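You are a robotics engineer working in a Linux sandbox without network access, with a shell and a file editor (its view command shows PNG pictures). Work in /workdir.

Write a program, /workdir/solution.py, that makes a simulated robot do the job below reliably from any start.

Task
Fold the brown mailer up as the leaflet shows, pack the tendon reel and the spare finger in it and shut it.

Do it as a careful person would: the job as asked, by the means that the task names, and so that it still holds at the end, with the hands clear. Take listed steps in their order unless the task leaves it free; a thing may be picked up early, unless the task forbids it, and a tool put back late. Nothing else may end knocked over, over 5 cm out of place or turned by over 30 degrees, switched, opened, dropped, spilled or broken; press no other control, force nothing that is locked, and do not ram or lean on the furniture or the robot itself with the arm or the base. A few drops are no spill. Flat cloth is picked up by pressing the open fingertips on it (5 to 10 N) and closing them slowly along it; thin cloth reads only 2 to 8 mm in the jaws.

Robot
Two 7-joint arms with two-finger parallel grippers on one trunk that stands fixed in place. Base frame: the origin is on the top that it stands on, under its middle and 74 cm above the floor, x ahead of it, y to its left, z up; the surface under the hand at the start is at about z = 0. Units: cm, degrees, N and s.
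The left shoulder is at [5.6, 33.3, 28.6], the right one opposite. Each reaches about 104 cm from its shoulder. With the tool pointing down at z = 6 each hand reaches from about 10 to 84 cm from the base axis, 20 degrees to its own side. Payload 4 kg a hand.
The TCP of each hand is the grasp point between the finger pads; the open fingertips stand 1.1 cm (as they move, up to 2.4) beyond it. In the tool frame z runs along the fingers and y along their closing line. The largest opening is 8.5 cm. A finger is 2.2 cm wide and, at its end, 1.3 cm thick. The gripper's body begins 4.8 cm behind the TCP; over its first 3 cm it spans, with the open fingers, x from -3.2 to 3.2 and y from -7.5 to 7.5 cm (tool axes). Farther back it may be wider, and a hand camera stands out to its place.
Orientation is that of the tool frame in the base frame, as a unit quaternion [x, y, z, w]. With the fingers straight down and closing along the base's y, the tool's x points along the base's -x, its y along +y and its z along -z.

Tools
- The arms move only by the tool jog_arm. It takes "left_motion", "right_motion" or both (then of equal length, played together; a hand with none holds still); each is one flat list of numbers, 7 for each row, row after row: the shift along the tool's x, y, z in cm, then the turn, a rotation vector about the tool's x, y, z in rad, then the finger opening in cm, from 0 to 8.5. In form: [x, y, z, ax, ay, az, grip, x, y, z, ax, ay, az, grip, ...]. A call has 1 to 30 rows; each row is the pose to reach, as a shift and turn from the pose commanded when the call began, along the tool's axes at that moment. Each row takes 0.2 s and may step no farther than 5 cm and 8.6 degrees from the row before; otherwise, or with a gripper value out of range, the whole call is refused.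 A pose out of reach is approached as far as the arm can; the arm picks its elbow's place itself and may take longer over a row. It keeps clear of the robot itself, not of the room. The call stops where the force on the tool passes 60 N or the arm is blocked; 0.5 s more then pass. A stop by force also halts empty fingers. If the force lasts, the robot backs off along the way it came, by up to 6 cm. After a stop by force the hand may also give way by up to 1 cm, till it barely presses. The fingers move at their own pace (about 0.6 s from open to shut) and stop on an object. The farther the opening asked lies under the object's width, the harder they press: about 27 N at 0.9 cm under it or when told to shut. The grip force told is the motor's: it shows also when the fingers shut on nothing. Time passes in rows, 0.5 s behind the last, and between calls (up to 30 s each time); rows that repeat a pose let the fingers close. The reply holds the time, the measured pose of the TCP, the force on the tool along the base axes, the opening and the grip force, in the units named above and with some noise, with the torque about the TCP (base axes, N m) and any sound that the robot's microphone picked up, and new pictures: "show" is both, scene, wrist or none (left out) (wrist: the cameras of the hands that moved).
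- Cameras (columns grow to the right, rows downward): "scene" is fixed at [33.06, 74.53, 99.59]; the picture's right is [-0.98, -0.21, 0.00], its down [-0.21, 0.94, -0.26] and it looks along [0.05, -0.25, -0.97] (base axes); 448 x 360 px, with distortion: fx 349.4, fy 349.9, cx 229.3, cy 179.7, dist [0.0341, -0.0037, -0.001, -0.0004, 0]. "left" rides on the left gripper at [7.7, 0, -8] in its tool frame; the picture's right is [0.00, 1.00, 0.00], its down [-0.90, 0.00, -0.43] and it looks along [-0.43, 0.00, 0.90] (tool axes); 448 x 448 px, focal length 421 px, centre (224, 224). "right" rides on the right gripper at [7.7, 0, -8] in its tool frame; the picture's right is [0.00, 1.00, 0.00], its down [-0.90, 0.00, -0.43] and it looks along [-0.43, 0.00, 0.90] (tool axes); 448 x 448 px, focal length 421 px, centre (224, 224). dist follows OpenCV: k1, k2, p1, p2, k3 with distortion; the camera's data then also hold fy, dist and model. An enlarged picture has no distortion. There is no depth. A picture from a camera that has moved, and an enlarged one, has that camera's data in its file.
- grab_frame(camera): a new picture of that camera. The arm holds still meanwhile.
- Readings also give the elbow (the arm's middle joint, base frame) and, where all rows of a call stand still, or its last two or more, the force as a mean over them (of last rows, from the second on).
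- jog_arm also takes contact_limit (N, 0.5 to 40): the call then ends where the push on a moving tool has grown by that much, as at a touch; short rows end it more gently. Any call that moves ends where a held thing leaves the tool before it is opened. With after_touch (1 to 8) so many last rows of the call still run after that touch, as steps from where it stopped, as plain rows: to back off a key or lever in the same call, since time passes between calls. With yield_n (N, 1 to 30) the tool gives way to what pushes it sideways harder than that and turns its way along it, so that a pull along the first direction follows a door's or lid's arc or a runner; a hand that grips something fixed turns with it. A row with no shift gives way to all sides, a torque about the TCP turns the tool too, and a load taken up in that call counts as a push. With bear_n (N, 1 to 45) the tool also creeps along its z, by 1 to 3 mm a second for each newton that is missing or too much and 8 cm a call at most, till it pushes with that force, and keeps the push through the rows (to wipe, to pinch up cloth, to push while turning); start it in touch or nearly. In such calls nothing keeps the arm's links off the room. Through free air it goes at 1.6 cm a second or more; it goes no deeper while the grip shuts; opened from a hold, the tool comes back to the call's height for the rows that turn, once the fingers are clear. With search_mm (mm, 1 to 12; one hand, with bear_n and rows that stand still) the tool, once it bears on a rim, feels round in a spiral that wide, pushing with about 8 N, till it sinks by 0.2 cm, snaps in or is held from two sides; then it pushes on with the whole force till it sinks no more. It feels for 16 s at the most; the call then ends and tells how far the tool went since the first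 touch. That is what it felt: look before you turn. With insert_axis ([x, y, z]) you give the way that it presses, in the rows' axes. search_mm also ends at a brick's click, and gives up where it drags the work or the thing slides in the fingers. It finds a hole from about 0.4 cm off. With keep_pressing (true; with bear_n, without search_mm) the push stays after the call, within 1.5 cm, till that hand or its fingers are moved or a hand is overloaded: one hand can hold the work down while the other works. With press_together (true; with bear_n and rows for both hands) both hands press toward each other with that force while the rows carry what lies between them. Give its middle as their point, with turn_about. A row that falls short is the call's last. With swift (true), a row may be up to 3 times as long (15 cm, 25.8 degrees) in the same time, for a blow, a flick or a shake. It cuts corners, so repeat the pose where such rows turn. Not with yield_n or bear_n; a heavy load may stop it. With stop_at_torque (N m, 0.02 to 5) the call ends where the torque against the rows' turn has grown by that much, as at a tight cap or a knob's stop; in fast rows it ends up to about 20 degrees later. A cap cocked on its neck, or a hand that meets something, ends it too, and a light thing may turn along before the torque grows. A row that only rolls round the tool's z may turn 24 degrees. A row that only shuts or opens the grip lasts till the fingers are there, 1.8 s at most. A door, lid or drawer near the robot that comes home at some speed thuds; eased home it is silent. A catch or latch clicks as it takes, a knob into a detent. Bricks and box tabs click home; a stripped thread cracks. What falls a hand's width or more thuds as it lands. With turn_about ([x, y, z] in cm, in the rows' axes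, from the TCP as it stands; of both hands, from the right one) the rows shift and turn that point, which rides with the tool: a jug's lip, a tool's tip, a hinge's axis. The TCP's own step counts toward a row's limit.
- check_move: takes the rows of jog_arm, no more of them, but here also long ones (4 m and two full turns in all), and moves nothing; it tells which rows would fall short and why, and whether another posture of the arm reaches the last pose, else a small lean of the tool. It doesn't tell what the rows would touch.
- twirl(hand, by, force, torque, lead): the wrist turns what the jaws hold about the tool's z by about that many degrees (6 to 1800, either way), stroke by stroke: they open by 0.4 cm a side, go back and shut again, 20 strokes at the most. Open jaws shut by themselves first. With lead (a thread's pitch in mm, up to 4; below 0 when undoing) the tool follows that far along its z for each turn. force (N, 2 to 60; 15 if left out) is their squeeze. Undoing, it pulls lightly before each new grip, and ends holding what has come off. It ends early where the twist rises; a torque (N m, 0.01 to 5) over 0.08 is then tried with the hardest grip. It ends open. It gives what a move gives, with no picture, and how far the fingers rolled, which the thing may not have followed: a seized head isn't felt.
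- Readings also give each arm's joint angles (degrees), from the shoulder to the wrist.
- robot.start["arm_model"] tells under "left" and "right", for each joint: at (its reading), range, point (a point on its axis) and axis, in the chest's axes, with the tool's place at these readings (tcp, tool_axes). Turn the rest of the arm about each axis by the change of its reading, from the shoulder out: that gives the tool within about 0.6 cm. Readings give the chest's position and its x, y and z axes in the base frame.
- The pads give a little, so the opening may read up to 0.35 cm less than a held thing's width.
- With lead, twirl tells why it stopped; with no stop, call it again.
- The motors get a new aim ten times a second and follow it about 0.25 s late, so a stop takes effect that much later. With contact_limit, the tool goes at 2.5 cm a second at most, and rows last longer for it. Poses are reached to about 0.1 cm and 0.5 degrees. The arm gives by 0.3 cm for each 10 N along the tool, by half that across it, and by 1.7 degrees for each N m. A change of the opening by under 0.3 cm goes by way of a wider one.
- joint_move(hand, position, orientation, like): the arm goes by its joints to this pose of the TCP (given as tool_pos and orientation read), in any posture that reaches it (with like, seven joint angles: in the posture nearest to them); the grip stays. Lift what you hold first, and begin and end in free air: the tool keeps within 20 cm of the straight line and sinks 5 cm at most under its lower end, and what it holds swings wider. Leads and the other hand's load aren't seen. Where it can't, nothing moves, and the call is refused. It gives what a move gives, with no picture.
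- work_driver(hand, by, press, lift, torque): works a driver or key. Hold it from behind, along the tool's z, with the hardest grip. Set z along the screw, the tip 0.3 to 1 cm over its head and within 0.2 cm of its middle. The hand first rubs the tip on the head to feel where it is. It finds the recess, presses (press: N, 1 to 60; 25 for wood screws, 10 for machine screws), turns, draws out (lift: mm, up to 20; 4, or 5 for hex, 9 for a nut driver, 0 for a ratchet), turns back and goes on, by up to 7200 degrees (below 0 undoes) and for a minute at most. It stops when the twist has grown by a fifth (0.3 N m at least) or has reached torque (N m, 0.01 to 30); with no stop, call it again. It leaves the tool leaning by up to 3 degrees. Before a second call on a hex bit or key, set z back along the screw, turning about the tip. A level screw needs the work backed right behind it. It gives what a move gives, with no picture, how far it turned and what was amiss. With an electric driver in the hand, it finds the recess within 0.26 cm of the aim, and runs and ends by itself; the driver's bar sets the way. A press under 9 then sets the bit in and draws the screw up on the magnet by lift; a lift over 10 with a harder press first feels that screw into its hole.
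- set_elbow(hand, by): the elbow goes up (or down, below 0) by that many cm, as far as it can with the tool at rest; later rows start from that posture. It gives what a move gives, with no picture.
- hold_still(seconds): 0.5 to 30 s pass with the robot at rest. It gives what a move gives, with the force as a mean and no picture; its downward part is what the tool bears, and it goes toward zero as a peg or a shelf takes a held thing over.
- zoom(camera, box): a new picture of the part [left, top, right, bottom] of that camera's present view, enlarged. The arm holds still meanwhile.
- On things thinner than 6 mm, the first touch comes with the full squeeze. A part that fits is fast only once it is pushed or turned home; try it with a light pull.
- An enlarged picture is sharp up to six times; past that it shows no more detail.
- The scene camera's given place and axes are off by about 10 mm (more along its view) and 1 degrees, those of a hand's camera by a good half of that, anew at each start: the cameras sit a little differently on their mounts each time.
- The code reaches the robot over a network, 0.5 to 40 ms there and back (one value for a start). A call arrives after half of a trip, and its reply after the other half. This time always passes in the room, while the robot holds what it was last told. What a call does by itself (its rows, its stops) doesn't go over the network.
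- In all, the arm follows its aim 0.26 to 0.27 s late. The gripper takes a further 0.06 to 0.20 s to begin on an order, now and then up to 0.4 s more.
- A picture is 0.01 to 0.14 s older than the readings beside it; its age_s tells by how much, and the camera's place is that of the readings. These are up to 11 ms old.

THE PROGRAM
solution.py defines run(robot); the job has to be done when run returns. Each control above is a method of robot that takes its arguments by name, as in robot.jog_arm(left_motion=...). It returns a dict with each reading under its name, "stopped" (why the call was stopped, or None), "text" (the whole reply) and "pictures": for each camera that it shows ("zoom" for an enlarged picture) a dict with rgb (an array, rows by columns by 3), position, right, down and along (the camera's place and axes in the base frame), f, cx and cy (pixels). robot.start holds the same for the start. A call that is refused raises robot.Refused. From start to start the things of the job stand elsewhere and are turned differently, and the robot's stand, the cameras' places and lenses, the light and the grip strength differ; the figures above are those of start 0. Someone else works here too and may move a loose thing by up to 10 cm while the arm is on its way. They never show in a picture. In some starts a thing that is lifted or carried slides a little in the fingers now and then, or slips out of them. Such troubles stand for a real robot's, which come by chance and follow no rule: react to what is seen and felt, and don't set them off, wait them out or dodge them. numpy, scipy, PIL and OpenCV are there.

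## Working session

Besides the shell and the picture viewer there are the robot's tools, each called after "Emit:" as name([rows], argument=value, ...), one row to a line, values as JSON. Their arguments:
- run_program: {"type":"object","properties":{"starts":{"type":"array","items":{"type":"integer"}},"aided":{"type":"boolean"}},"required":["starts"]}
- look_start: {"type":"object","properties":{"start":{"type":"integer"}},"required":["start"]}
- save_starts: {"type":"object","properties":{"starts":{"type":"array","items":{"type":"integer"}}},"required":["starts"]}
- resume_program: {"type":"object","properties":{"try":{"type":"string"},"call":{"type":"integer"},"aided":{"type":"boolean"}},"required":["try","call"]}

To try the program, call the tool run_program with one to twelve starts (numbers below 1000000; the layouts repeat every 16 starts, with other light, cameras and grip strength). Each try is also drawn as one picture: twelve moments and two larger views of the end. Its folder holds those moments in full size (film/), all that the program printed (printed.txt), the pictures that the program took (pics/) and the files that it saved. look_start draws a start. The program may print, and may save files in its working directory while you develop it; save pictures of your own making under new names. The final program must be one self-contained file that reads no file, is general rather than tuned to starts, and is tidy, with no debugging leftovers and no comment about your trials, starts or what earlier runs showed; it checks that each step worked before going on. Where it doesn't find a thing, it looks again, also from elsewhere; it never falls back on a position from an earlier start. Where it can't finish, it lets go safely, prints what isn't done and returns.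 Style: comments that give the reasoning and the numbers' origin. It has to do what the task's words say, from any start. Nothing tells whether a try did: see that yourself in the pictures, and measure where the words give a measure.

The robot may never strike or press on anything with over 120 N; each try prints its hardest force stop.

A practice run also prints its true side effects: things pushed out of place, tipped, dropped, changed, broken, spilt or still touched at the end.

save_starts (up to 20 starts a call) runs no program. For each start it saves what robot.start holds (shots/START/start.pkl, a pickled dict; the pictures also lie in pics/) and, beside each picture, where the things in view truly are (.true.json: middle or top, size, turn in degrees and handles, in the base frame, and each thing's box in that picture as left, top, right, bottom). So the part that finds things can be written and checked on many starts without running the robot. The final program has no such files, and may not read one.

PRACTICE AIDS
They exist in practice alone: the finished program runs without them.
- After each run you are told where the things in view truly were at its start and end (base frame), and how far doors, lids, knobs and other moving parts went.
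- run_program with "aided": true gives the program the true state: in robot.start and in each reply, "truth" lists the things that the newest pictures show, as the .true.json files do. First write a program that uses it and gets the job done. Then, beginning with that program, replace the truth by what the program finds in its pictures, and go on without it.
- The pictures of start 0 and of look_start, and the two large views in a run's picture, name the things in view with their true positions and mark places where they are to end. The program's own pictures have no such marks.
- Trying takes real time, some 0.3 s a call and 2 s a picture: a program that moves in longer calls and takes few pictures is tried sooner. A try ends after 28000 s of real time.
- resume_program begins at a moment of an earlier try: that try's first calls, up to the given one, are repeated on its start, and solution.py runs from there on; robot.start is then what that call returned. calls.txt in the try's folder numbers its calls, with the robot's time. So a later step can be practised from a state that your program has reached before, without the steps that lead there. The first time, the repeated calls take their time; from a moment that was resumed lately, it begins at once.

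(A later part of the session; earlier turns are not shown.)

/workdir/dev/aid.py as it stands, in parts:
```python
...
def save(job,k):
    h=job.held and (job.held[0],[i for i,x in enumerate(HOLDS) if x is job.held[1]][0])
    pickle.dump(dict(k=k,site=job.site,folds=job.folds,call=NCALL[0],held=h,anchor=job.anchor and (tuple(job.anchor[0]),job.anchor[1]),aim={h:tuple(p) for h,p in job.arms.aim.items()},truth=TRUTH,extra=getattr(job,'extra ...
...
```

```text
truly, parts that move: brown mailer left front ear turns from 90 (shut) to 0 (open) degrees: -0 at the start, -1.7 to 91.1 on the way, 89.4 at the end; brown mailer front wall turns from 90 (shut) to 0 (open) degrees: 0 at the start, 0 to 94.6 on the way, 89.1 at the end; brown mailer left lid wing turns from 90 (shut) to 0 (open) degrees: 0 at the start, 0 to 172 on the way, 95.7 at the end; brown mailer left outer wall turns from 90 (shut) to 0 (open) degrees: -0 at the start, -1.1 to 90.5 on the way, 89.6 at the end; brown mailer left wall top turns from 90 (shut) to 0 (open) degrees: -0 at the start, -0.9 to 82.8 on the way, 82.8 at the end; brown mailer left back ear turns from 90 (shut) to 0 (open) degrees: 0 at the start, -80.3 to 131.2 on the way, 89.5 at the end; brown mailer right front ear turns from 90 (shut) to 0 (open) degrees: -0 at the start, -1.7 to 89.7 on the way, 89.4 at the end; brown mailer left inner wall turns from 90 (shut) to 0 (open) degrees: -0 at the start, -0 to 109.7 on the way, 96.5 at the end
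The mailer is folded, packed and shut.

start 134: the program ran to its end; ended at 1078 s after 489 calls; force stops 0; side effects: none; picture: runs/083_start134/film.png
truly, at the start (base frame, cm): brown mailer middle [28.7, 44.7, 0.1], turned -84.0 degrees; tendon reel middle [58.1, 48.9, 0.9], turned -175.0 degrees; brown mailer inside top [29.1, 44.7, 0.3], turned -84.0 degrees; spare finger middle [49.9, 63.7, 1.0], turned -88.0 degrees; lid middle [68.6, 75.7, 27.4], turned -135.0 degrees; silica gel jar middle [68.6, 75.7, 21.9], turned -135.0 degrees; brown mailer left lid wing middle [43.9, 56.2, 0.1], turned to 0.0 degrees (shut 90.0, open 0.0); leaflet middle [53.2, 13.4, 13.3], turned -126.0 degrees; brown mailer tuck flap middle [52.4, 47.0, 0.1], turned to -0.0 degrees (shut 90.0, open 0.0); brown mailer lid middle [44.8, 46.3, 0.1], turned to -0.0 degrees (shut 90.0, open 0.0); brown mailer left back ear middle [35.6, 56.1, 0.1], turned to 0.0 degrees (shut 90.0, open 0.0); brown mailer back wall middle [36.9, 45.5, 0.1], turned to -0.0 degrees (shut 90.0, open 0.0); brown mailer left outer wall middle [27.6, 56.4, 0.1], turned to -0.0 degrees (shut 90.0, open 0.0); brown mailer left wall top middle [27.2, 59.6, 0.1], turned to -0.0 degrees (shut 90.0, open 0.0); brown mailer left inner wall middle [26.9, 62.9, 0.1], turned to -0.0 degrees (shut 90.0, open 0.0); brown mailer right lid wing middle [45.9, 36.4, 0.1], turned to 0.0 degrees (shut 90.0, open 0.0)
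truly, at the end (base frame, cm): brown mailer middle [43.0, 47.3, 0.1], turned 87.0 degrees; leaflet middle [53.2, 13.4, 13.3], turned -126.0 degrees; brown mailer right wall top middle [43.4, 55.8, 6.2], turned to 93.4 degrees (shut 90.0, open 0.0); brown mailer lid middle [43.0, 47.3, 6.0], turned to 91.2 degrees (shut 90.0, open 0.0); brown mailer back wall middle [38.0, 47.6, 3.2], turned to 91.3 degrees (shut 90.0, open 0.0); brown mailer right back ear middle [40.6, 55.9, 2.9], turned to 89.5 degrees (shut 90.0, open 0.0); brown mailer right lid wing middle [43.3, 54.8, 3.7], turned to 95.9 degrees (shut 90.0, open 0.0); brown mailer right inner wall middle [43.4, 55.4, 3.2], turned to 85.9 degrees (shut 90.0, open 0.0); brown mailer right outer wall middle [43.5, 56.0, 3.2], turned to 89.6 degrees (shut 90.0, open 0.0); brown mailer left wall top middle [42.6, 38.9, 6.2], turned to 83.5 degrees (shut 90.0, open 0.0); brown mailer left inner wall middle [42.6, 39.2, 3.3], turned to 95.7 degrees (shut 90.0, open 0.0); brown mailer left outer wall middle [42.6, 38.6, 3.2], turned to 89.6 degrees (shut 90.0, open 0.0); brown mailer front wall middle [48.2, 47.1, 3.1], turned to 89.1 degrees (shut 90.0, open 0.0); lid middle [68.6, 75.7, 27.4], turned -135.0 degrees
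truly, parts that move: brown mailer left lid wing turns from 90 (shut) to 0 (open) degrees: 0 at the start, -2.9 to 172 on the way, 96 at the end; brown mailer tuck flap turns from 90 (shut) to 0 (open) degrees: -0 at the start, -1.1 to 116.6 on the way, 88.4 at the end; brown mailer lid turns from 90 (shut) to 0 (open) degrees: -0 at the start, -80.1 to 91.3 on the way, 91.2 at the end; brown mailer left back ear turns from 90 (shut) to 0 (open) degrees: 0 at the start, -80.3 to 132.5 on the way, 89.5 at the end; brown mailer back wall turns from 90 (shut) to 0 (open) degrees: -0 at the start, -0.3 to 141.8 on the way, 91.3 at the end; brown mailer left outer wall turns from 90 (shut) to 0 (open) degrees: -0 at the start, -1.6 to 90.4 on the way, 89.6 at the end; brown mailer left wall top turns from 90 (shut) to 0 (open) degrees: -0 at the start, -0 to 83.5 on the way, 83.5 at the end; brown mailer left inner wall turns from 90 (shut) to 0 (open) degrees: -0 at the start, -0 to 108.8 on the way, 95.7 at the end
Trying again to pack the spare finger: the jaws missed the spare finger.
The mailer is folded, packed and shut.

start 135: the program ran to its end; ended at 1135 s after 494 calls; force stops 0; side effects: none; picture: runs/083_start135/film.png
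truly, at the start (base frame, cm): brown mailer middle [27.7, 42.6, 0.1], turned -152.0 degrees; tendon reel middle [55.9, 53.7, 0.9], turned -5.0 degrees; brown mailer inside top [27.9, 42.2, 0.3], turned -152.0 degrees; spare finger middle [44.3, 64.1, 1.0], turned 22.0 degrees; brown mailer left wall top middle [41.0, 49.6, 0.1], turned to -0.0 degrees (shut 90.0, open 0.0); brown mailer left back ear middle [40.8, 40.5, 0.1], turned to 0.0 degrees (shut 90.0, open 0.0); brown mailer left outer wall middle [38.1, 48.1, 0.1], turned to -0.0 degrees (shut 90.0, open 0.0); brown mailer left inner wall middle [43.9, 51.1, 0.1], turned to -0.0 degrees (shut 90.0, open 0.0); brown mailer left lid wing middle [44.0, 32.9, 0.1], turned to 0.0 degrees (shut 90.0, open 0.0); brown mailer left front ear middle [33.4, 54.6, 0.1], turned to -0.0 degrees (shut 90.0, open 0.0); brown mailer back wall middle [31.5, 35.4, 0.1], turned to -0.0 degrees (shut 90.0, open 0.0); brown mailer tuck flap middle [38.8, 21.5, 0.1], turned to -0.0 degrees (shut 90.0, open 0.0); brown mailer lid middle [35.2, 28.3, 0.1], turned to -0.0 degrees (shut 90.0, open 0.0); leaflet middle [58.0, 20.4, 13.3], turned -123.0 degrees; brown mailer front wall middle [23.9, 49.8, 0.1], turned to 0.0 degrees (shut 90.0, open 0.0); brown mailer right lid wing middle [26.4, 23.6, 0.1], turned to 0.0 degrees (shut 90.0, open 0.0)
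truly, at the end (base frame, cm): brown mailer right wall top middle [36.5, 58.0, 6.2], turned to 92.8 degrees (shut 90.0, open 0.0); brown mailer lid middle [36.5, 49.6, 6.0], turned to 91.2 degrees (shut 90.0, open 0.0); brown mailer right lid wing middle [36.5, 57.0, 3.7], turned to 96.1 degrees (shut 90.0, open 0.0); brown mailer front wall middle [41.7, 49.5, 3.1], turned to 89.1 degrees (shut 90.0, open 0.0); brown mailer right outer wall middle [36.5, 58.3, 3.2], turned to 89.6 degrees (shut 90.0, open 0.0); brown mailer right inner wall middle [36.5, 57.7, 3.2], turned to 86.5 degrees (shut 90.0, open 0.0); brown mailer tuck flap middle [41.4, 49.5, 3.0], turned to 88.3 degrees (shut 90.0, open 0.0); brown mailer left wall top middle [36.5, 41.1, 6.2], turned to 82.7 degrees (shut 90.0, open 0.0); brown mailer back wall middle [31.4, 49.6, 3.2], turned to 91.3 degrees (shut 90.0, open 0.0); brown mailer left inner wall middle [36.5, 41.4, 3.3], turned to 96.5 degrees (shut 90.0, open 0.0); brown mailer left outer wall middle [36.5, 40.8, 3.2], turned to 89.6 degrees (shut 90.0, open 0.0); leaflet middle [58.0, 20.4, 13.3], turned -123.0 degrees
truly, parts that move: brown mailer left wall top turns from 90 (shut) to 0 (open) degrees: -0 at the start, -0 to 83.1 on the way, 82.7 at the end; brown mailer left back ear turns from 90 (shut) to 0 (open) degrees: 0 at the start, -80.3 to 134.4 on the way, 89.5 at the end; brown mailer left outer wall turns from 90 (shut) to 0 (open) degrees: -0 at the start, -0 to 90.5 on the way, 89.6 at the end; brown mailer left inner wall turns from 90 (shut) to 0 (open) degrees: -0 at the start, -0 to 105.1 on the way, 96.5 at the end; brown mailer left lid wing turns from 90 (shut) to 0 (open) degrees: 0 at the start, 0 to 172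 on the way, 95.9 at the end; brown mailer left front ear turns from 90 (shut) to 0 (open) degrees: -0 at the start, -0.9 to 91.1 on the way, 89.4 at the end; brown mailer back wall turns from 90 (shut) to 0 (open) degrees: -0 at the start, -0.2 to 143.3 on the way, 91.3 at the end; brown mailer tuck flap turns from 90 (shut) to 0 (open) degrees: -0 at the start, -1.7 to 107.1 on the way, 88.3 at the end
The mailer is folded, packed and shut.

start 136: the program ran to its end; ended at 1144 s after 520 calls; force stops 0; side effects: none; picture: runs/083_start136/film.png
truly, at the start (base frame, cm): brown mailer middle [21.5, 45.5, 0.1], turned -120.0 degrees; tendon reel middle [47.4, 50.9, 0.9], turned -120.0 degrees; brown mailer inside top [21.9, 45.3, 0.3], turned -120.0 degrees; spare finger middle [42.9, 65.3, 1.0], turned 176.0 degrees; leaflet middle [51.0, 6.7, 13.3], turned -138.0 degrees; brown mailer left inner wall middle [30.6, 61.4, 0.1], turned to -0.0 degrees (shut 90.0, open 0.0); brown mailer left front ear middle [19.9, 58.8, 0.1], turned to -0.0 degrees (shut 90.0, open 0.0); brown mailer left wall top middle [29.0, 58.6, 0.1], turned to -0.0 degrees (shut 90.0, open 0.0); brown mailer left outer wall middle [27.4, 55.7, 0.1], turned to -0.0 degrees (shut 90.0, open 0.0); brown mailer front wall middle [14.5, 49.6, 0.1], turned to 0.0 degrees (shut 90.0, open 0.0); brown mailer left back ear middle [33.8, 50.8, 0.1], turned to 0.0 degrees (shut 90.0, open 0.0); brown mailer right lid wing middle [30.6, 28.8, 0.1], turned to 0.0 degrees (shut 90.0, open 0.0); brown mailer tuck flap middle [42.2, 33.6, 0.1], turned to -0.0 degrees (shut 90.0, open 0.0); brown mailer right back ear middle [23.1, 32.3, 0.1], turned to 0.0 degrees (shut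 90.0, open 0.0); silica gel jar middle [65.1, 72.1, 21.9], turned -135.0 degrees; lid middle [65.1, 72.1, 27.4], turned -135.0 degrees
truly, at the end (base frame, cm): brown mailer left wall top middle [42.5, 40.5, 6.2], turned to 84.6 degrees (shut 90.0, open 0.0); brown mailer left front ear middle [45.4, 40.2, 3.0], turned to 89.4 degrees (shut 90.0, open 0.0); brown mailer lid middle [43.5, 48.9, 6.0], turned to 91.2 degrees (shut 90.0, open 0.0); brown mailer front wall middle [48.6, 48.3, 3.1], turned to 89.1 degrees (shut 90.0, open 0.0); brown mailer tuck flap middle [48.3, 48.3, 3.0], turned to 88.3 degrees (shut 90.0, open 0.0); brown mailer left lid wing middle [42.6, 41.5, 3.7], turned to 96.4 degrees (shut 90.0, open 0.0); brown mailer left inner wall middle [42.6, 40.8, 3.3], turned to 94.7 degrees (shut 90.0, open 0.0); brown mailer left outer wall middle [42.5, 40.2, 3.2], turned to 89.6 degrees (shut 90.0, open 0.0); leaflet middle [51.0, 6.7, 13.3], turned -138.0 degrees; brown mailer right wall top middle [44.4, 57.3, 6.2], turned to 93.3 degrees (shut 90.0, open 0.0); brown mailer right lid wing middle [44.2, 56.3, 3.7], turned to 96.4 degrees (shut 90.0, open 0.0); brown mailer back wall middle [38.4, 49.5, 3.2], turned to 91.3 degrees (shut 90.0, open 0.0); brown mailer right inner wall middle [44.4, 57.0, 3.2], turned to 86.0 degrees (shut 90.0, open 0.0); brown mailer right outer wall middle [44.4, 57.6, 3.2], turned to 89.6 degrees (shut 90.0, open 0.0); lid middle [65.1, 72.1, 27.4], turned -135.0 degrees; silica gel jar middle [65.1, 72.1, 21.9], turned -135.0 degrees
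truly, parts that move: brown mailer left inner wall turns from 90 (shut) to 0 (open) degrees: -0 at the start, -0 to 109.6 on the way, 94.7 at the end; brown mailer left front ear turns from 90 (shut) to 0 (open) degrees: -0 at the start, -1 to 91 on the way, 89.4 at the end; brown mailer left wall top turns from 90 (shut) to 0 (open) degrees: -0 at the start, -1 to 88.5 on the way, 84.6 at the end; brown mailer left outer wall turns from 90 (shut) to 0 (open) degrees: -0 at the start, -0.2 to 90.4 on the way, 89.6 at the end; brown mailer front wall turns from 90 (shut) to 0 (open) degrees: 0 at the start, 0 to 90.3 on the way, 89.1 at the end; brown mailer left back ear turns from 90 (shut) to 0 (open) degrees: 0 at the start, -80.3 to 135.4 on the way, 89.5 at the end; brown mailer right lid wing turns from 90 (shut) to 0 (open) degrees: 0 at the start, -7.2 to 172 on the way, 96.4 at the end; brown mailer tuck flap turns from 90 (shut) to 0 (open) degrees: -0 at the start, -2.6 to 111 on the way, 88.3 at the end
Trying again to raise the back wall: the edge slipped off the finger.
Trying again to raise the back wall: the edge slipped off the finger.
The mailer is folded, packed and shut.

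start 137: the program ran to its end; ended at 973 s after 453 calls; force stops 0; side effects: none; picture: runs/083_start137/film.png
truly, at the start (base frame, cm): brown mailer middle [26.4, 39.6, 0.1], turned -158.0 degrees; tendon reel middle [55.7, 57.7, 0.9], turned -153.0 degrees; brown mailer inside top [26.6, 39.2, 0.3], turned -158.0 degrees; spare finger middle [52.3, 42.0, 1.0], turned 34.0 degrees; lid middle [68.6, 75.7, 27.4], turned -135.0 degrees; brown mailer left inner wall middle [43.4, 46.5, 0.1], turned to -0.0 degrees (shut 90.0, open 0.0); brown mailer left wall top middle [40.4, 45.3, 0.1], turned to -0.0 degrees (shut 90.0, open 0.0); leaflet middle [59.7, 15.3, 13.3], turned -138.0 degrees; brown mailer tuck flap middle [35.5, 17.5, 0.1], turned to -0.0 degrees (shut 90.0, open 0.0); silica gel jar middle [68.6, 75.7, 21.9], turned -135.0 degrees; brown mailer left front ear middle [33.3, 51.0, 0.1], turned to -0.0 degrees (shut 90.0, open 0.0); brown mailer left outer wall middle [37.3, 44.0, 0.1], turned to -0.0 degrees (shut 90.0, open 0.0); brown mailer left back ear middle [39.3, 36.2, 0.1], turned to 0.0 degrees (shut 90.0, open 0.0); brown mailer lid middle [32.6, 24.6, 0.1], turned to -0.0 degrees (shut 90.0, open 0.0); brown mailer right lid wing middle [23.4, 20.8, 0.1], turned to 0.0 degrees (shut 90.0, open 0.0); brown mailer left lid wing middle [41.8, 28.3, 0.1], turned to 0.0 degrees (shut 90.0, open 0.0)
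truly, at the end (base frame, cm): brown mailer middle [26.5, 40.1, 0.1], turned 123.0 degrees; brown mailer inside top [26.2, 39.8, 0.3], turned 123.0 degrees; spare finger middle [52.3, 42.0, 1.0], turned 34.0 degrees
truly, parts that move: brown mailer left inner wall turns from 90 (shut) to 0 (open) degrees: -0 at the start, -0 to 106.8 on the way, 96.3 at the end; brown mailer left wall top turns from 90 (shut) to 0 (open) degrees: -0 at the start, -0.9 to 89.5 on the way, 83 at the end; brown mailer tuck flap turns from 90 (shut) to 0 (open) degrees: -0 at the start, -3.1 to 7.3 on the way, 0.2 at the end; brown mailer left front ear turns from 90 (shut) to 0 (open) degrees: -0 at the start, -1 to 90 on the way, 89.4 at the end; brown mailer left outer wall turns from 90 (shut) to 0 (open) degrees: -0 at the start, -0.5 to 90.4 on the way, 89.6 at the end; brown mailer left back ear turns from 90 (shut) to 0 (open) degrees: 0 at the start, -80.3 to 133.3 on the way, 89.5 at the end; brown mailer lid turns from 90 (shut) to 0 (open) degrees: -0 at the start, -78 to 35.2 on the way, -40.7 at the end; brown mailer right lid wing turns from 90 (shut) to 0 (open) degrees: 0 at the start, -1 to 0.1 on the way, -0.7 at the end
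Giving up: the tendon reel was not found. Not done: pack the tendon reel; pack the spare finger; bend the left lid wing; bend the right lid wing; bend the tuck flap; shut the lid

start 138: the program ran to its end; ended at 1447 s after 637 calls; force stops 0; side effects: none; picture: runs/083_start138/film.png
truly, at the start (base frame, cm): brown mailer middle [27.9, 39.6, 0.1], turned -151.0 degrees; tendon reel middle [53.4, 45.9, 0.9], turned -89.0 degrees; brown mailer inside top [28.1, 39.3, 0.3], turned -151.0 degrees; spare finger middle [43.7, 64.9, 1.0], turned -131.0 degrees; brown mailer tuck flap middle [39.4, 18.7, 0.1], turned to -0.0 degrees (shut 90.0, open 0.0); leaflet middle [58.6, 16.8, 13.3], turned -135.0 degrees; brown mailer right lid wing middle [27.0, 20.6, 0.1], turned to 0.0 degrees (shut 90.0, open 0.0); brown mailer lid middle [35.7, 25.5, 0.1], turned to -0.0 degrees (shut 90.0, open 0.0); brown mailer left lid wing middle [44.4, 30.2, 0.1], turned to 0.0 degrees (shut 90.0, open 0.0); brown mailer left front ear middle [33.3, 51.8, 0.1], turned to -0.0 degrees (shut 90.0, open 0.0); brown mailer right back ear middle [22.4, 27.5, 0.1], turned to 0.0 degrees (shut 90.0, open 0.0); brown mailer back wall middle [31.8, 32.5, 0.1], turned to -0.0 degrees (shut 90.0, open 0.0); brown mailer front wall middle [23.9, 46.7, 0.1], turned to 0.0 degrees (shut 90.0, open 0.0); brown mailer left back ear middle [41.1, 37.8, 0.1], turned to 0.0 degrees (shut 90.0, open 0.0)
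truly, at the end (base frame, cm): brown mailer middle [34.6, 51.6, 0.1], turned 91.0 degrees; brown mailer left wall top middle [34.7, 43.1, 6.2], turned to 92.1 degrees (shut 90.0, open 0.0); brown mailer left lid wing middle [35.0, 44.1, 4.7], turned to 95.8 degrees (shut 90.0, open 0.0); brown mailer tuck flap middle [39.5, 51.7, 4.8], turned to 97.8 degrees (shut 90.0, open 0.0); brown mailer lid middle [34.5, 51.6, 6.9], turned to 80.8 degrees (shut 90.0, open 0.0); brown mailer left front ear middle [37.6, 43.2, 3.0], turned to 89.4 degrees (shut 90.0, open 0.0); brown mailer left outer wall middle [34.7, 42.9, 3.2], turned to 89.6 degrees (shut 90.0, open 0.0); brown mailer left inner wall middle [34.7, 43.5, 3.2], turned to 87.2 degrees (shut 90.0, open 0.0); brown mailer front wall middle [39.7, 51.7, 3.1], turned to 89.9 degrees (shut 90.0, open 0.0); brown mailer right wall top middle [34.5, 60.0, 6.2], turned to 81.3 degrees (shut 90.0, open 0.0); brown mailer back wall middle [29.5, 51.5, 3.2], turned to 91.3 degrees (shut 90.0, open 0.0); leaflet middle [58.6, 16.8, 13.3], turned -135.0 degrees; brown mailer right inner wall middle [34.5, 59.7, 3.3], turned to 97.9 degrees (shut 90.0, open 0.0); brown mailer right outer wall middle [34.5, 60.3, 3.2], turned to 89.6 degrees (shut 90.0, open 0.0); lid middle [68.6, 75.7, 27.4], turned -135.0 degrees; silica gel jar middle [68.6, 75.7, 21.9], turned -135.0 degrees
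truly, parts that move: brown mailer tuck flap turns from 90 (shut) to 0 (open) degrees: -0 at the start, -2.9 to 115 on the way, 97.8 at the end; brown mailer right lid wing turns from 90 (shut) to 0 (open) degrees: 0 at the start, -1.8 to 172 on the way, 96 at the end; brown mailer lid turns from 90 (shut) to 0 (open) degrees: -0 at the start, -78.3 to 86.9 on the way, 80.8 at the end; brown mailer left lid wing turns from 90 (shut) to 0 (open) degrees: 0 at the start, 0 to 172 on the way, 95.8 at the end; brown mailer left front ear turns from 90 (shut) to 0 (open) degrees: -0 at the start, -0.8 to 91.2 on the way, 89.4 at the end; brown mailer right back ear turns from 90 (shut) to 0 (open) degrees: 0 at the start, -80.3 to 125.1 on the way, 89.5 at the end; brown mailer back wall turns from 90 (shut) to 0 (open) degrees: -0 at the start, -0.3 to 142.1 on the way, 91.3 at the end; brown mailer front wall turns from 90 (shut) to 0 (open) degrees: 0 at the start, 0 to 92.3 on the way, 89.9 at the end
Trying again to raise the back wall: the card has been moved.
Trying again to raise the back wall: the edge slipped off the finger.
Trying again to raise the back wall: the edge slipped off the finger.
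Trying again to fold in the left back ear: the card has been moved.
Trying again to set the back wall square: it did not stay.
Trying again to shut the lid: it did not stay.
The mailer is folded, packed and shut.

start 139: the program ran to its end; ended at 583 s after 268 calls; force stops 0; side effects: none; picture: runs/083_start139/film.png
truly, at the start (base frame, cm): brown mailer middle [24.4, 33.0, 0.1], turned -64.0 degrees; tendon reel middle [29.9, 56.1, 0.9], turned 11.0 degrees; brown mailer inside top [24.7, 33.2, 0.3], turned -64.0 degrees; spare finger middle [46.9, 53.6, 1.0], turned -49.0 degrees; leaflet middle [47.5, 7.9, 13.3], turned -124.0 degrees; brown mailer right inner wall middle [32.5, 16.7, 0.1], turned to -0.0 degrees (shut 90.0, open 0.0); brown mailer right wall top middle [31.1, 19.5, 0.1], turned to -0.0 degrees (shut 90.0, open 0.0); brown mailer right outer wall middle [29.6, 22.5, 0.1], turned to -0.0 degrees (shut 90.0, open 0.0); silica gel jar middle [61.5, 68.6, 21.9], turned -135.0 degrees; brown mailer left lid wing middle [34.5, 49.2, 0.1], turned to 0.0 degrees (shut 90.0, open 0.0); brown mailer right front ear middle [22.0, 19.9, 0.1], turned to -0.0 degrees (shut 90.0, open 0.0); brown mailer right back ear middle [36.3, 27.0, 0.1], turned to 0.0 degrees (shut 90.0, open 0.0); brown mailer left back ear middle [26.8, 46.1, 0.1], turned to 0.0 degrees (shut 90.0, open 0.0); brown mailer lid middle [38.9, 40.2, 0.1], turned to -0.0 degrees (shut 90.0, open 0.0); brown mailer tuck flap middle [45.7, 43.6, 0.1], turned to -0.0 degrees (shut 90.0, open 0.0); brown mailer back wall middle [31.7, 36.7, 0.1], turned to -0.0 degrees (shut 90.0, open 0.0)
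truly, at the end (base frame, cm): brown mailer middle [25.1, 24.3, 5.2], turned -180.0 degrees; tendon reel middle [36.8, 53.6, 0.9], turned 50.0 degrees; brown mailer inside top [25.1, 24.4, 5.6], turned -180.0 degrees; spare finger middle [46.9, 53.6, 1.0], turned -49.0 degrees; brown mailer right back ear middle [15.0, 26.4, 12.0], turned to -41.7 degrees (shut 90.0, open 0.0); brown mailer back wall middle [25.1, 26.7, 10.5], turned to 92.4 degrees (shut 90.0, open 0.0); brown mailer lid middle [25.0, 34.4, 9.0], turned to 25.0 degrees (shut 90.0, open 0.0); brown mailer left back ear middle [33.6, 26.8, 8.3], turned to 88.3 degrees (shut 90.0, open 0.0); brown mailer right lid wing middle [15.1, 34.4, 9.0], turned to -1.0 degrees (shut 90.0, open 0.0); brown mailer left lid wing middle [35.0, 34.5, 9.0], turned to 0.0 degrees (shut 90.0, open 0.0); brown mailer tuck flap middle [25.0, 41.0, 9.2], turned to -65.3 degrees (shut 90.0, open 0.0); brown mailer right outer wall middle [13.3, 24.2, 5.2], turned to -0.1 degrees (shut 90.0, open 0.0); brown mailer right wall top middle [10.0, 24.2, 5.2], turned to -1.1 degrees (shut 90.0, open 0.0); brown mailer left outer wall middle [36.8, 24.4, 5.2], turned to 0.6 degrees (shut 90.0, open 0.0); brown mailer right inner wall middle [6.8, 24.1, 5.2], turned to -1.2 degrees (shut 90.0, open 0.0); brown mailer left wall top middle [40.1, 24.4, 5.2], turned to 0.1 degrees (shut 90.0, open 0.0)
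truly, parts that move: brown mailer right inner wall turns from 90 (shut) to 0 (open) degrees: -0 at the start, -1.2 to 0.9 on the way, -1.2 at the end; brown mailer right wall top turns from 90 (shut) to 0 (open) degrees: -0 at the start, -1.1 to 0.5 on the way, -1.1 at the end; brown mailer right outer wall turns from 90 (shut) to 0 (open) degrees: -0 at the start, -0.2 to 0.3 on the way, -0.1 at the end; brown mailer left lid wing turns from 90 (shut) to 0 (open) degrees: 0 at the start, 0 to 0 on the way, 0 at the end; brown mailer right front ear turns from 90 (shut) to 0 (open) degrees: -0 at the start, -1 to -0 on the way, -0.8 at the end; brown mailer right back ear turns from 90 (shut) to 0 (open) degrees: 0 at the start, -80.3 to 0.7 on the way, -41.7 at the end; brown mailer left back ear turns from 90 (shut) to 0 (open) degrees: 0 at the start, -45.6 to 132.6 on the way, 88.3 at the end; brown mailer lid turns from 90 (shut) to 0 (open) degrees: -0 at the start, -80.3 to 66.4 on the way, 25 at the end
Trying again to fold in the right back ear: the card has been moved.
Giving up: the mailer was not found again. Not done: fold in the right back ear; fold in the right front ear; raise the right side; roll in and lock the right side; raise the left side; roll in and lock the left side; pack the tendon reel; pack the spare finger; bend the left lid wing; bend the right lid wing; bend the tuck flap; shut the lid

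start 140: the program ran to its end; ended at 901 s after 247 calls; force stops 0; side effects: none; picture: runs/083_start140/film.png
truly, at the start (base frame, cm): brown mailer middle [17.5, 20.1, 0.1], turned -76.0 degrees; tendon reel middle [40.1, 41.9, 0.9], turned -162.0 degrees; brown mailer inside top [17.9, 20.2, 0.3], turned -76.0 degrees; spare finger middle [27.2, 47.2, 1.0], turned -86.0 degrees; lid middle [54.4, 61.5, 27.4], turned -135.0 degrees; silica gel jar middle [54.4, 61.5, 21.9], turned -135.0 degrees; leaflet middle [47.7, 7.7, 13.3], turned -130.0 degrees; brown mailer right lid wing middle [35.7, 14.5, 0.1], turned to 0.0 degrees (shut 90.0, open 0.0); brown mailer right back ear middle [27.9, 11.8, 0.1], turned to 0.0 degrees (shut 90.0, open 0.0); brown mailer right inner wall middle [22.1, 2.4, 0.1], turned to -0.0 degrees (shut 90.0, open 0.0); brown mailer right wall top middle [21.3, 5.5, 0.1], turned to -0.0 degrees (shut 90.0, open 0.0); brown mailer right outer wall middle [20.5, 8.7, 0.1], turned to -0.0 degrees (shut 90.0, open 0.0); desiccant pot middle [61.5, 71.4, 17.8], turned -135.0 degrees; brown mailer lid middle [33.2, 24.1, 0.1], turned to -0.0 degrees (shut 90.0, open 0.0); brown mailer back wall middle [25.4, 22.1, 0.1], turned to -0.0 degrees (shut 90.0, open 0.0); brown mailer tuck flap middle [40.6, 26.0, 0.1], turned to -0.0 degrees (shut 90.0, open 0.0)
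truly, at the end (base frame, cm): brown mailer middle [24.5, 29.0, 0.1], turned -73.0 degrees; brown mailer inside top [24.9, 29.1, 0.3], turned -73.0 degrees; lid middle [54.4, 61.5, 27.4], turned -135.0 degrees; silica gel jar middle [54.4, 61.5, 21.9], turned -135.0 degrees; brown mailer left lid wing middle [37.2, 43.2, 0.1], turned to 0.2 degrees (shut 90.0, open 0.0); brown mailer tuck flap middle [47.4, 35.8, 0.1], turned to -0.0 degrees (shut 90.0, open 0.0); brown mailer lid middle [40.0, 33.6, 0.1], turned to 0.0 degrees (shut 90.0, open 0.0); brown mailer left back ear middle [29.1, 41.5, 0.1], turned to 0.1 degrees (shut 90.0, open 0.0); brown mailer back wall middle [32.4, 31.3, 0.1], turned to 0.0 degrees (shut 90.0, open 0.0); brown mailer right front ear middle [21.8, 17.0, 2.9], turned to -1.0 degrees (shut 90.0, open 0.0); brown mailer front wall middle [18.8, 27.2, 3.0], turned to 72.7 degrees (shut 90.0, open 0.0); brown mailer left outer wall middle [21.2, 40.2, 0.1], turned to 0.0 degrees (shut 90.0, open 0.0); desiccant pot middle [61.5, 71.4, 17.8], turned -135.0 degrees; brown mailer left wall top middle [20.2, 43.4, 0.1], turned to 0.0 degrees (shut 90.0, open 0.0); brown mailer right lid wing middle [42.9, 24.1, 0.1], turned to 0.3 degrees (shut 90.0, open 0.0); brown mailer left inner wall middle [19.3, 46.5, 0.1], turned to 0.0 degrees (shut 90.0, open 0.0)
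truly, parts that move: brown mailer right lid wing turns from 90 (shut) to 0 (open) degrees: 0 at the start, 0 to 0.3 on the way, 0.3 at the end; brown mailer right back ear turns from 90 (shut) to 0 (open) degrees: 0 at the start, 0 to 0.1 on the way, 0.1 at the end; brown mailer right inner wall turns from 90 (shut) to 0 (open) degrees: -0 at the start, -0 to 0.1 on the way, -0 at the end; brown mailer right wall top turns from 90 (shut) to 0 (open) degrees: -0 at the start, -0 to 0.1 on the way, 0.1 at the end; brown mailer right outer wall turns from 90 (shut) to 0 (open) degrees: -0 at the start, -0 to 0.1 on the way, 0 at the end; brown mailer lid turns from 90 (shut) to 0 (open) degrees: -0 at the start, -0 to -0 on the way, 0 at the end; brown mailer back wall turns from 90 (shut) to 0 (open) degrees: -0 at the start, -0 to -0 on the way, 0 at the end; brown mailer tuck flap turns from 90 (shut) to 0 (open) degrees: -0 at the start, -0 to -0 on the way, -0 at the end
Trying again to raise the front wall: no free way to the card.
Trying again to raise the front wall: no free way to the card.
Trying again to raise the front wall: no place where the hands can do it.
Trying again to raise the back wall: no place where the hands can do it.
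Trying again to raise the back wall: no place where the hands can do it.
Trying again to raise the back wall: no place where the hands can do it.
Trying again to raise the back wall: no place where the hands can do it.
Trying again to raise the back wall: no place where the hands can do it.
Trying again to raise the back wall: no place where the hands can do it.
Trying again to raise the back wall: no place where the hands can do it.
Trying again to raise the back wall: no place where the hands can do it.
Trying again to raise the back wall: no place where the hands can do it.
Trying again to raise the back wall: no place where the hands can do it.
Giving up: it failed time and again. Not done: raise the back wall; set the back wall upright; fold in the left back ear; fold in the left front ear; fold in the right back ear; fold in the right front ear; raise the right side; roll in and lock the right side; raise the left side; roll in and lock the left side; pack the tendon reel; pack the spare finger; bend the left lid wing; bend the right lid wing; bend the tuck flap; shut the lid
```

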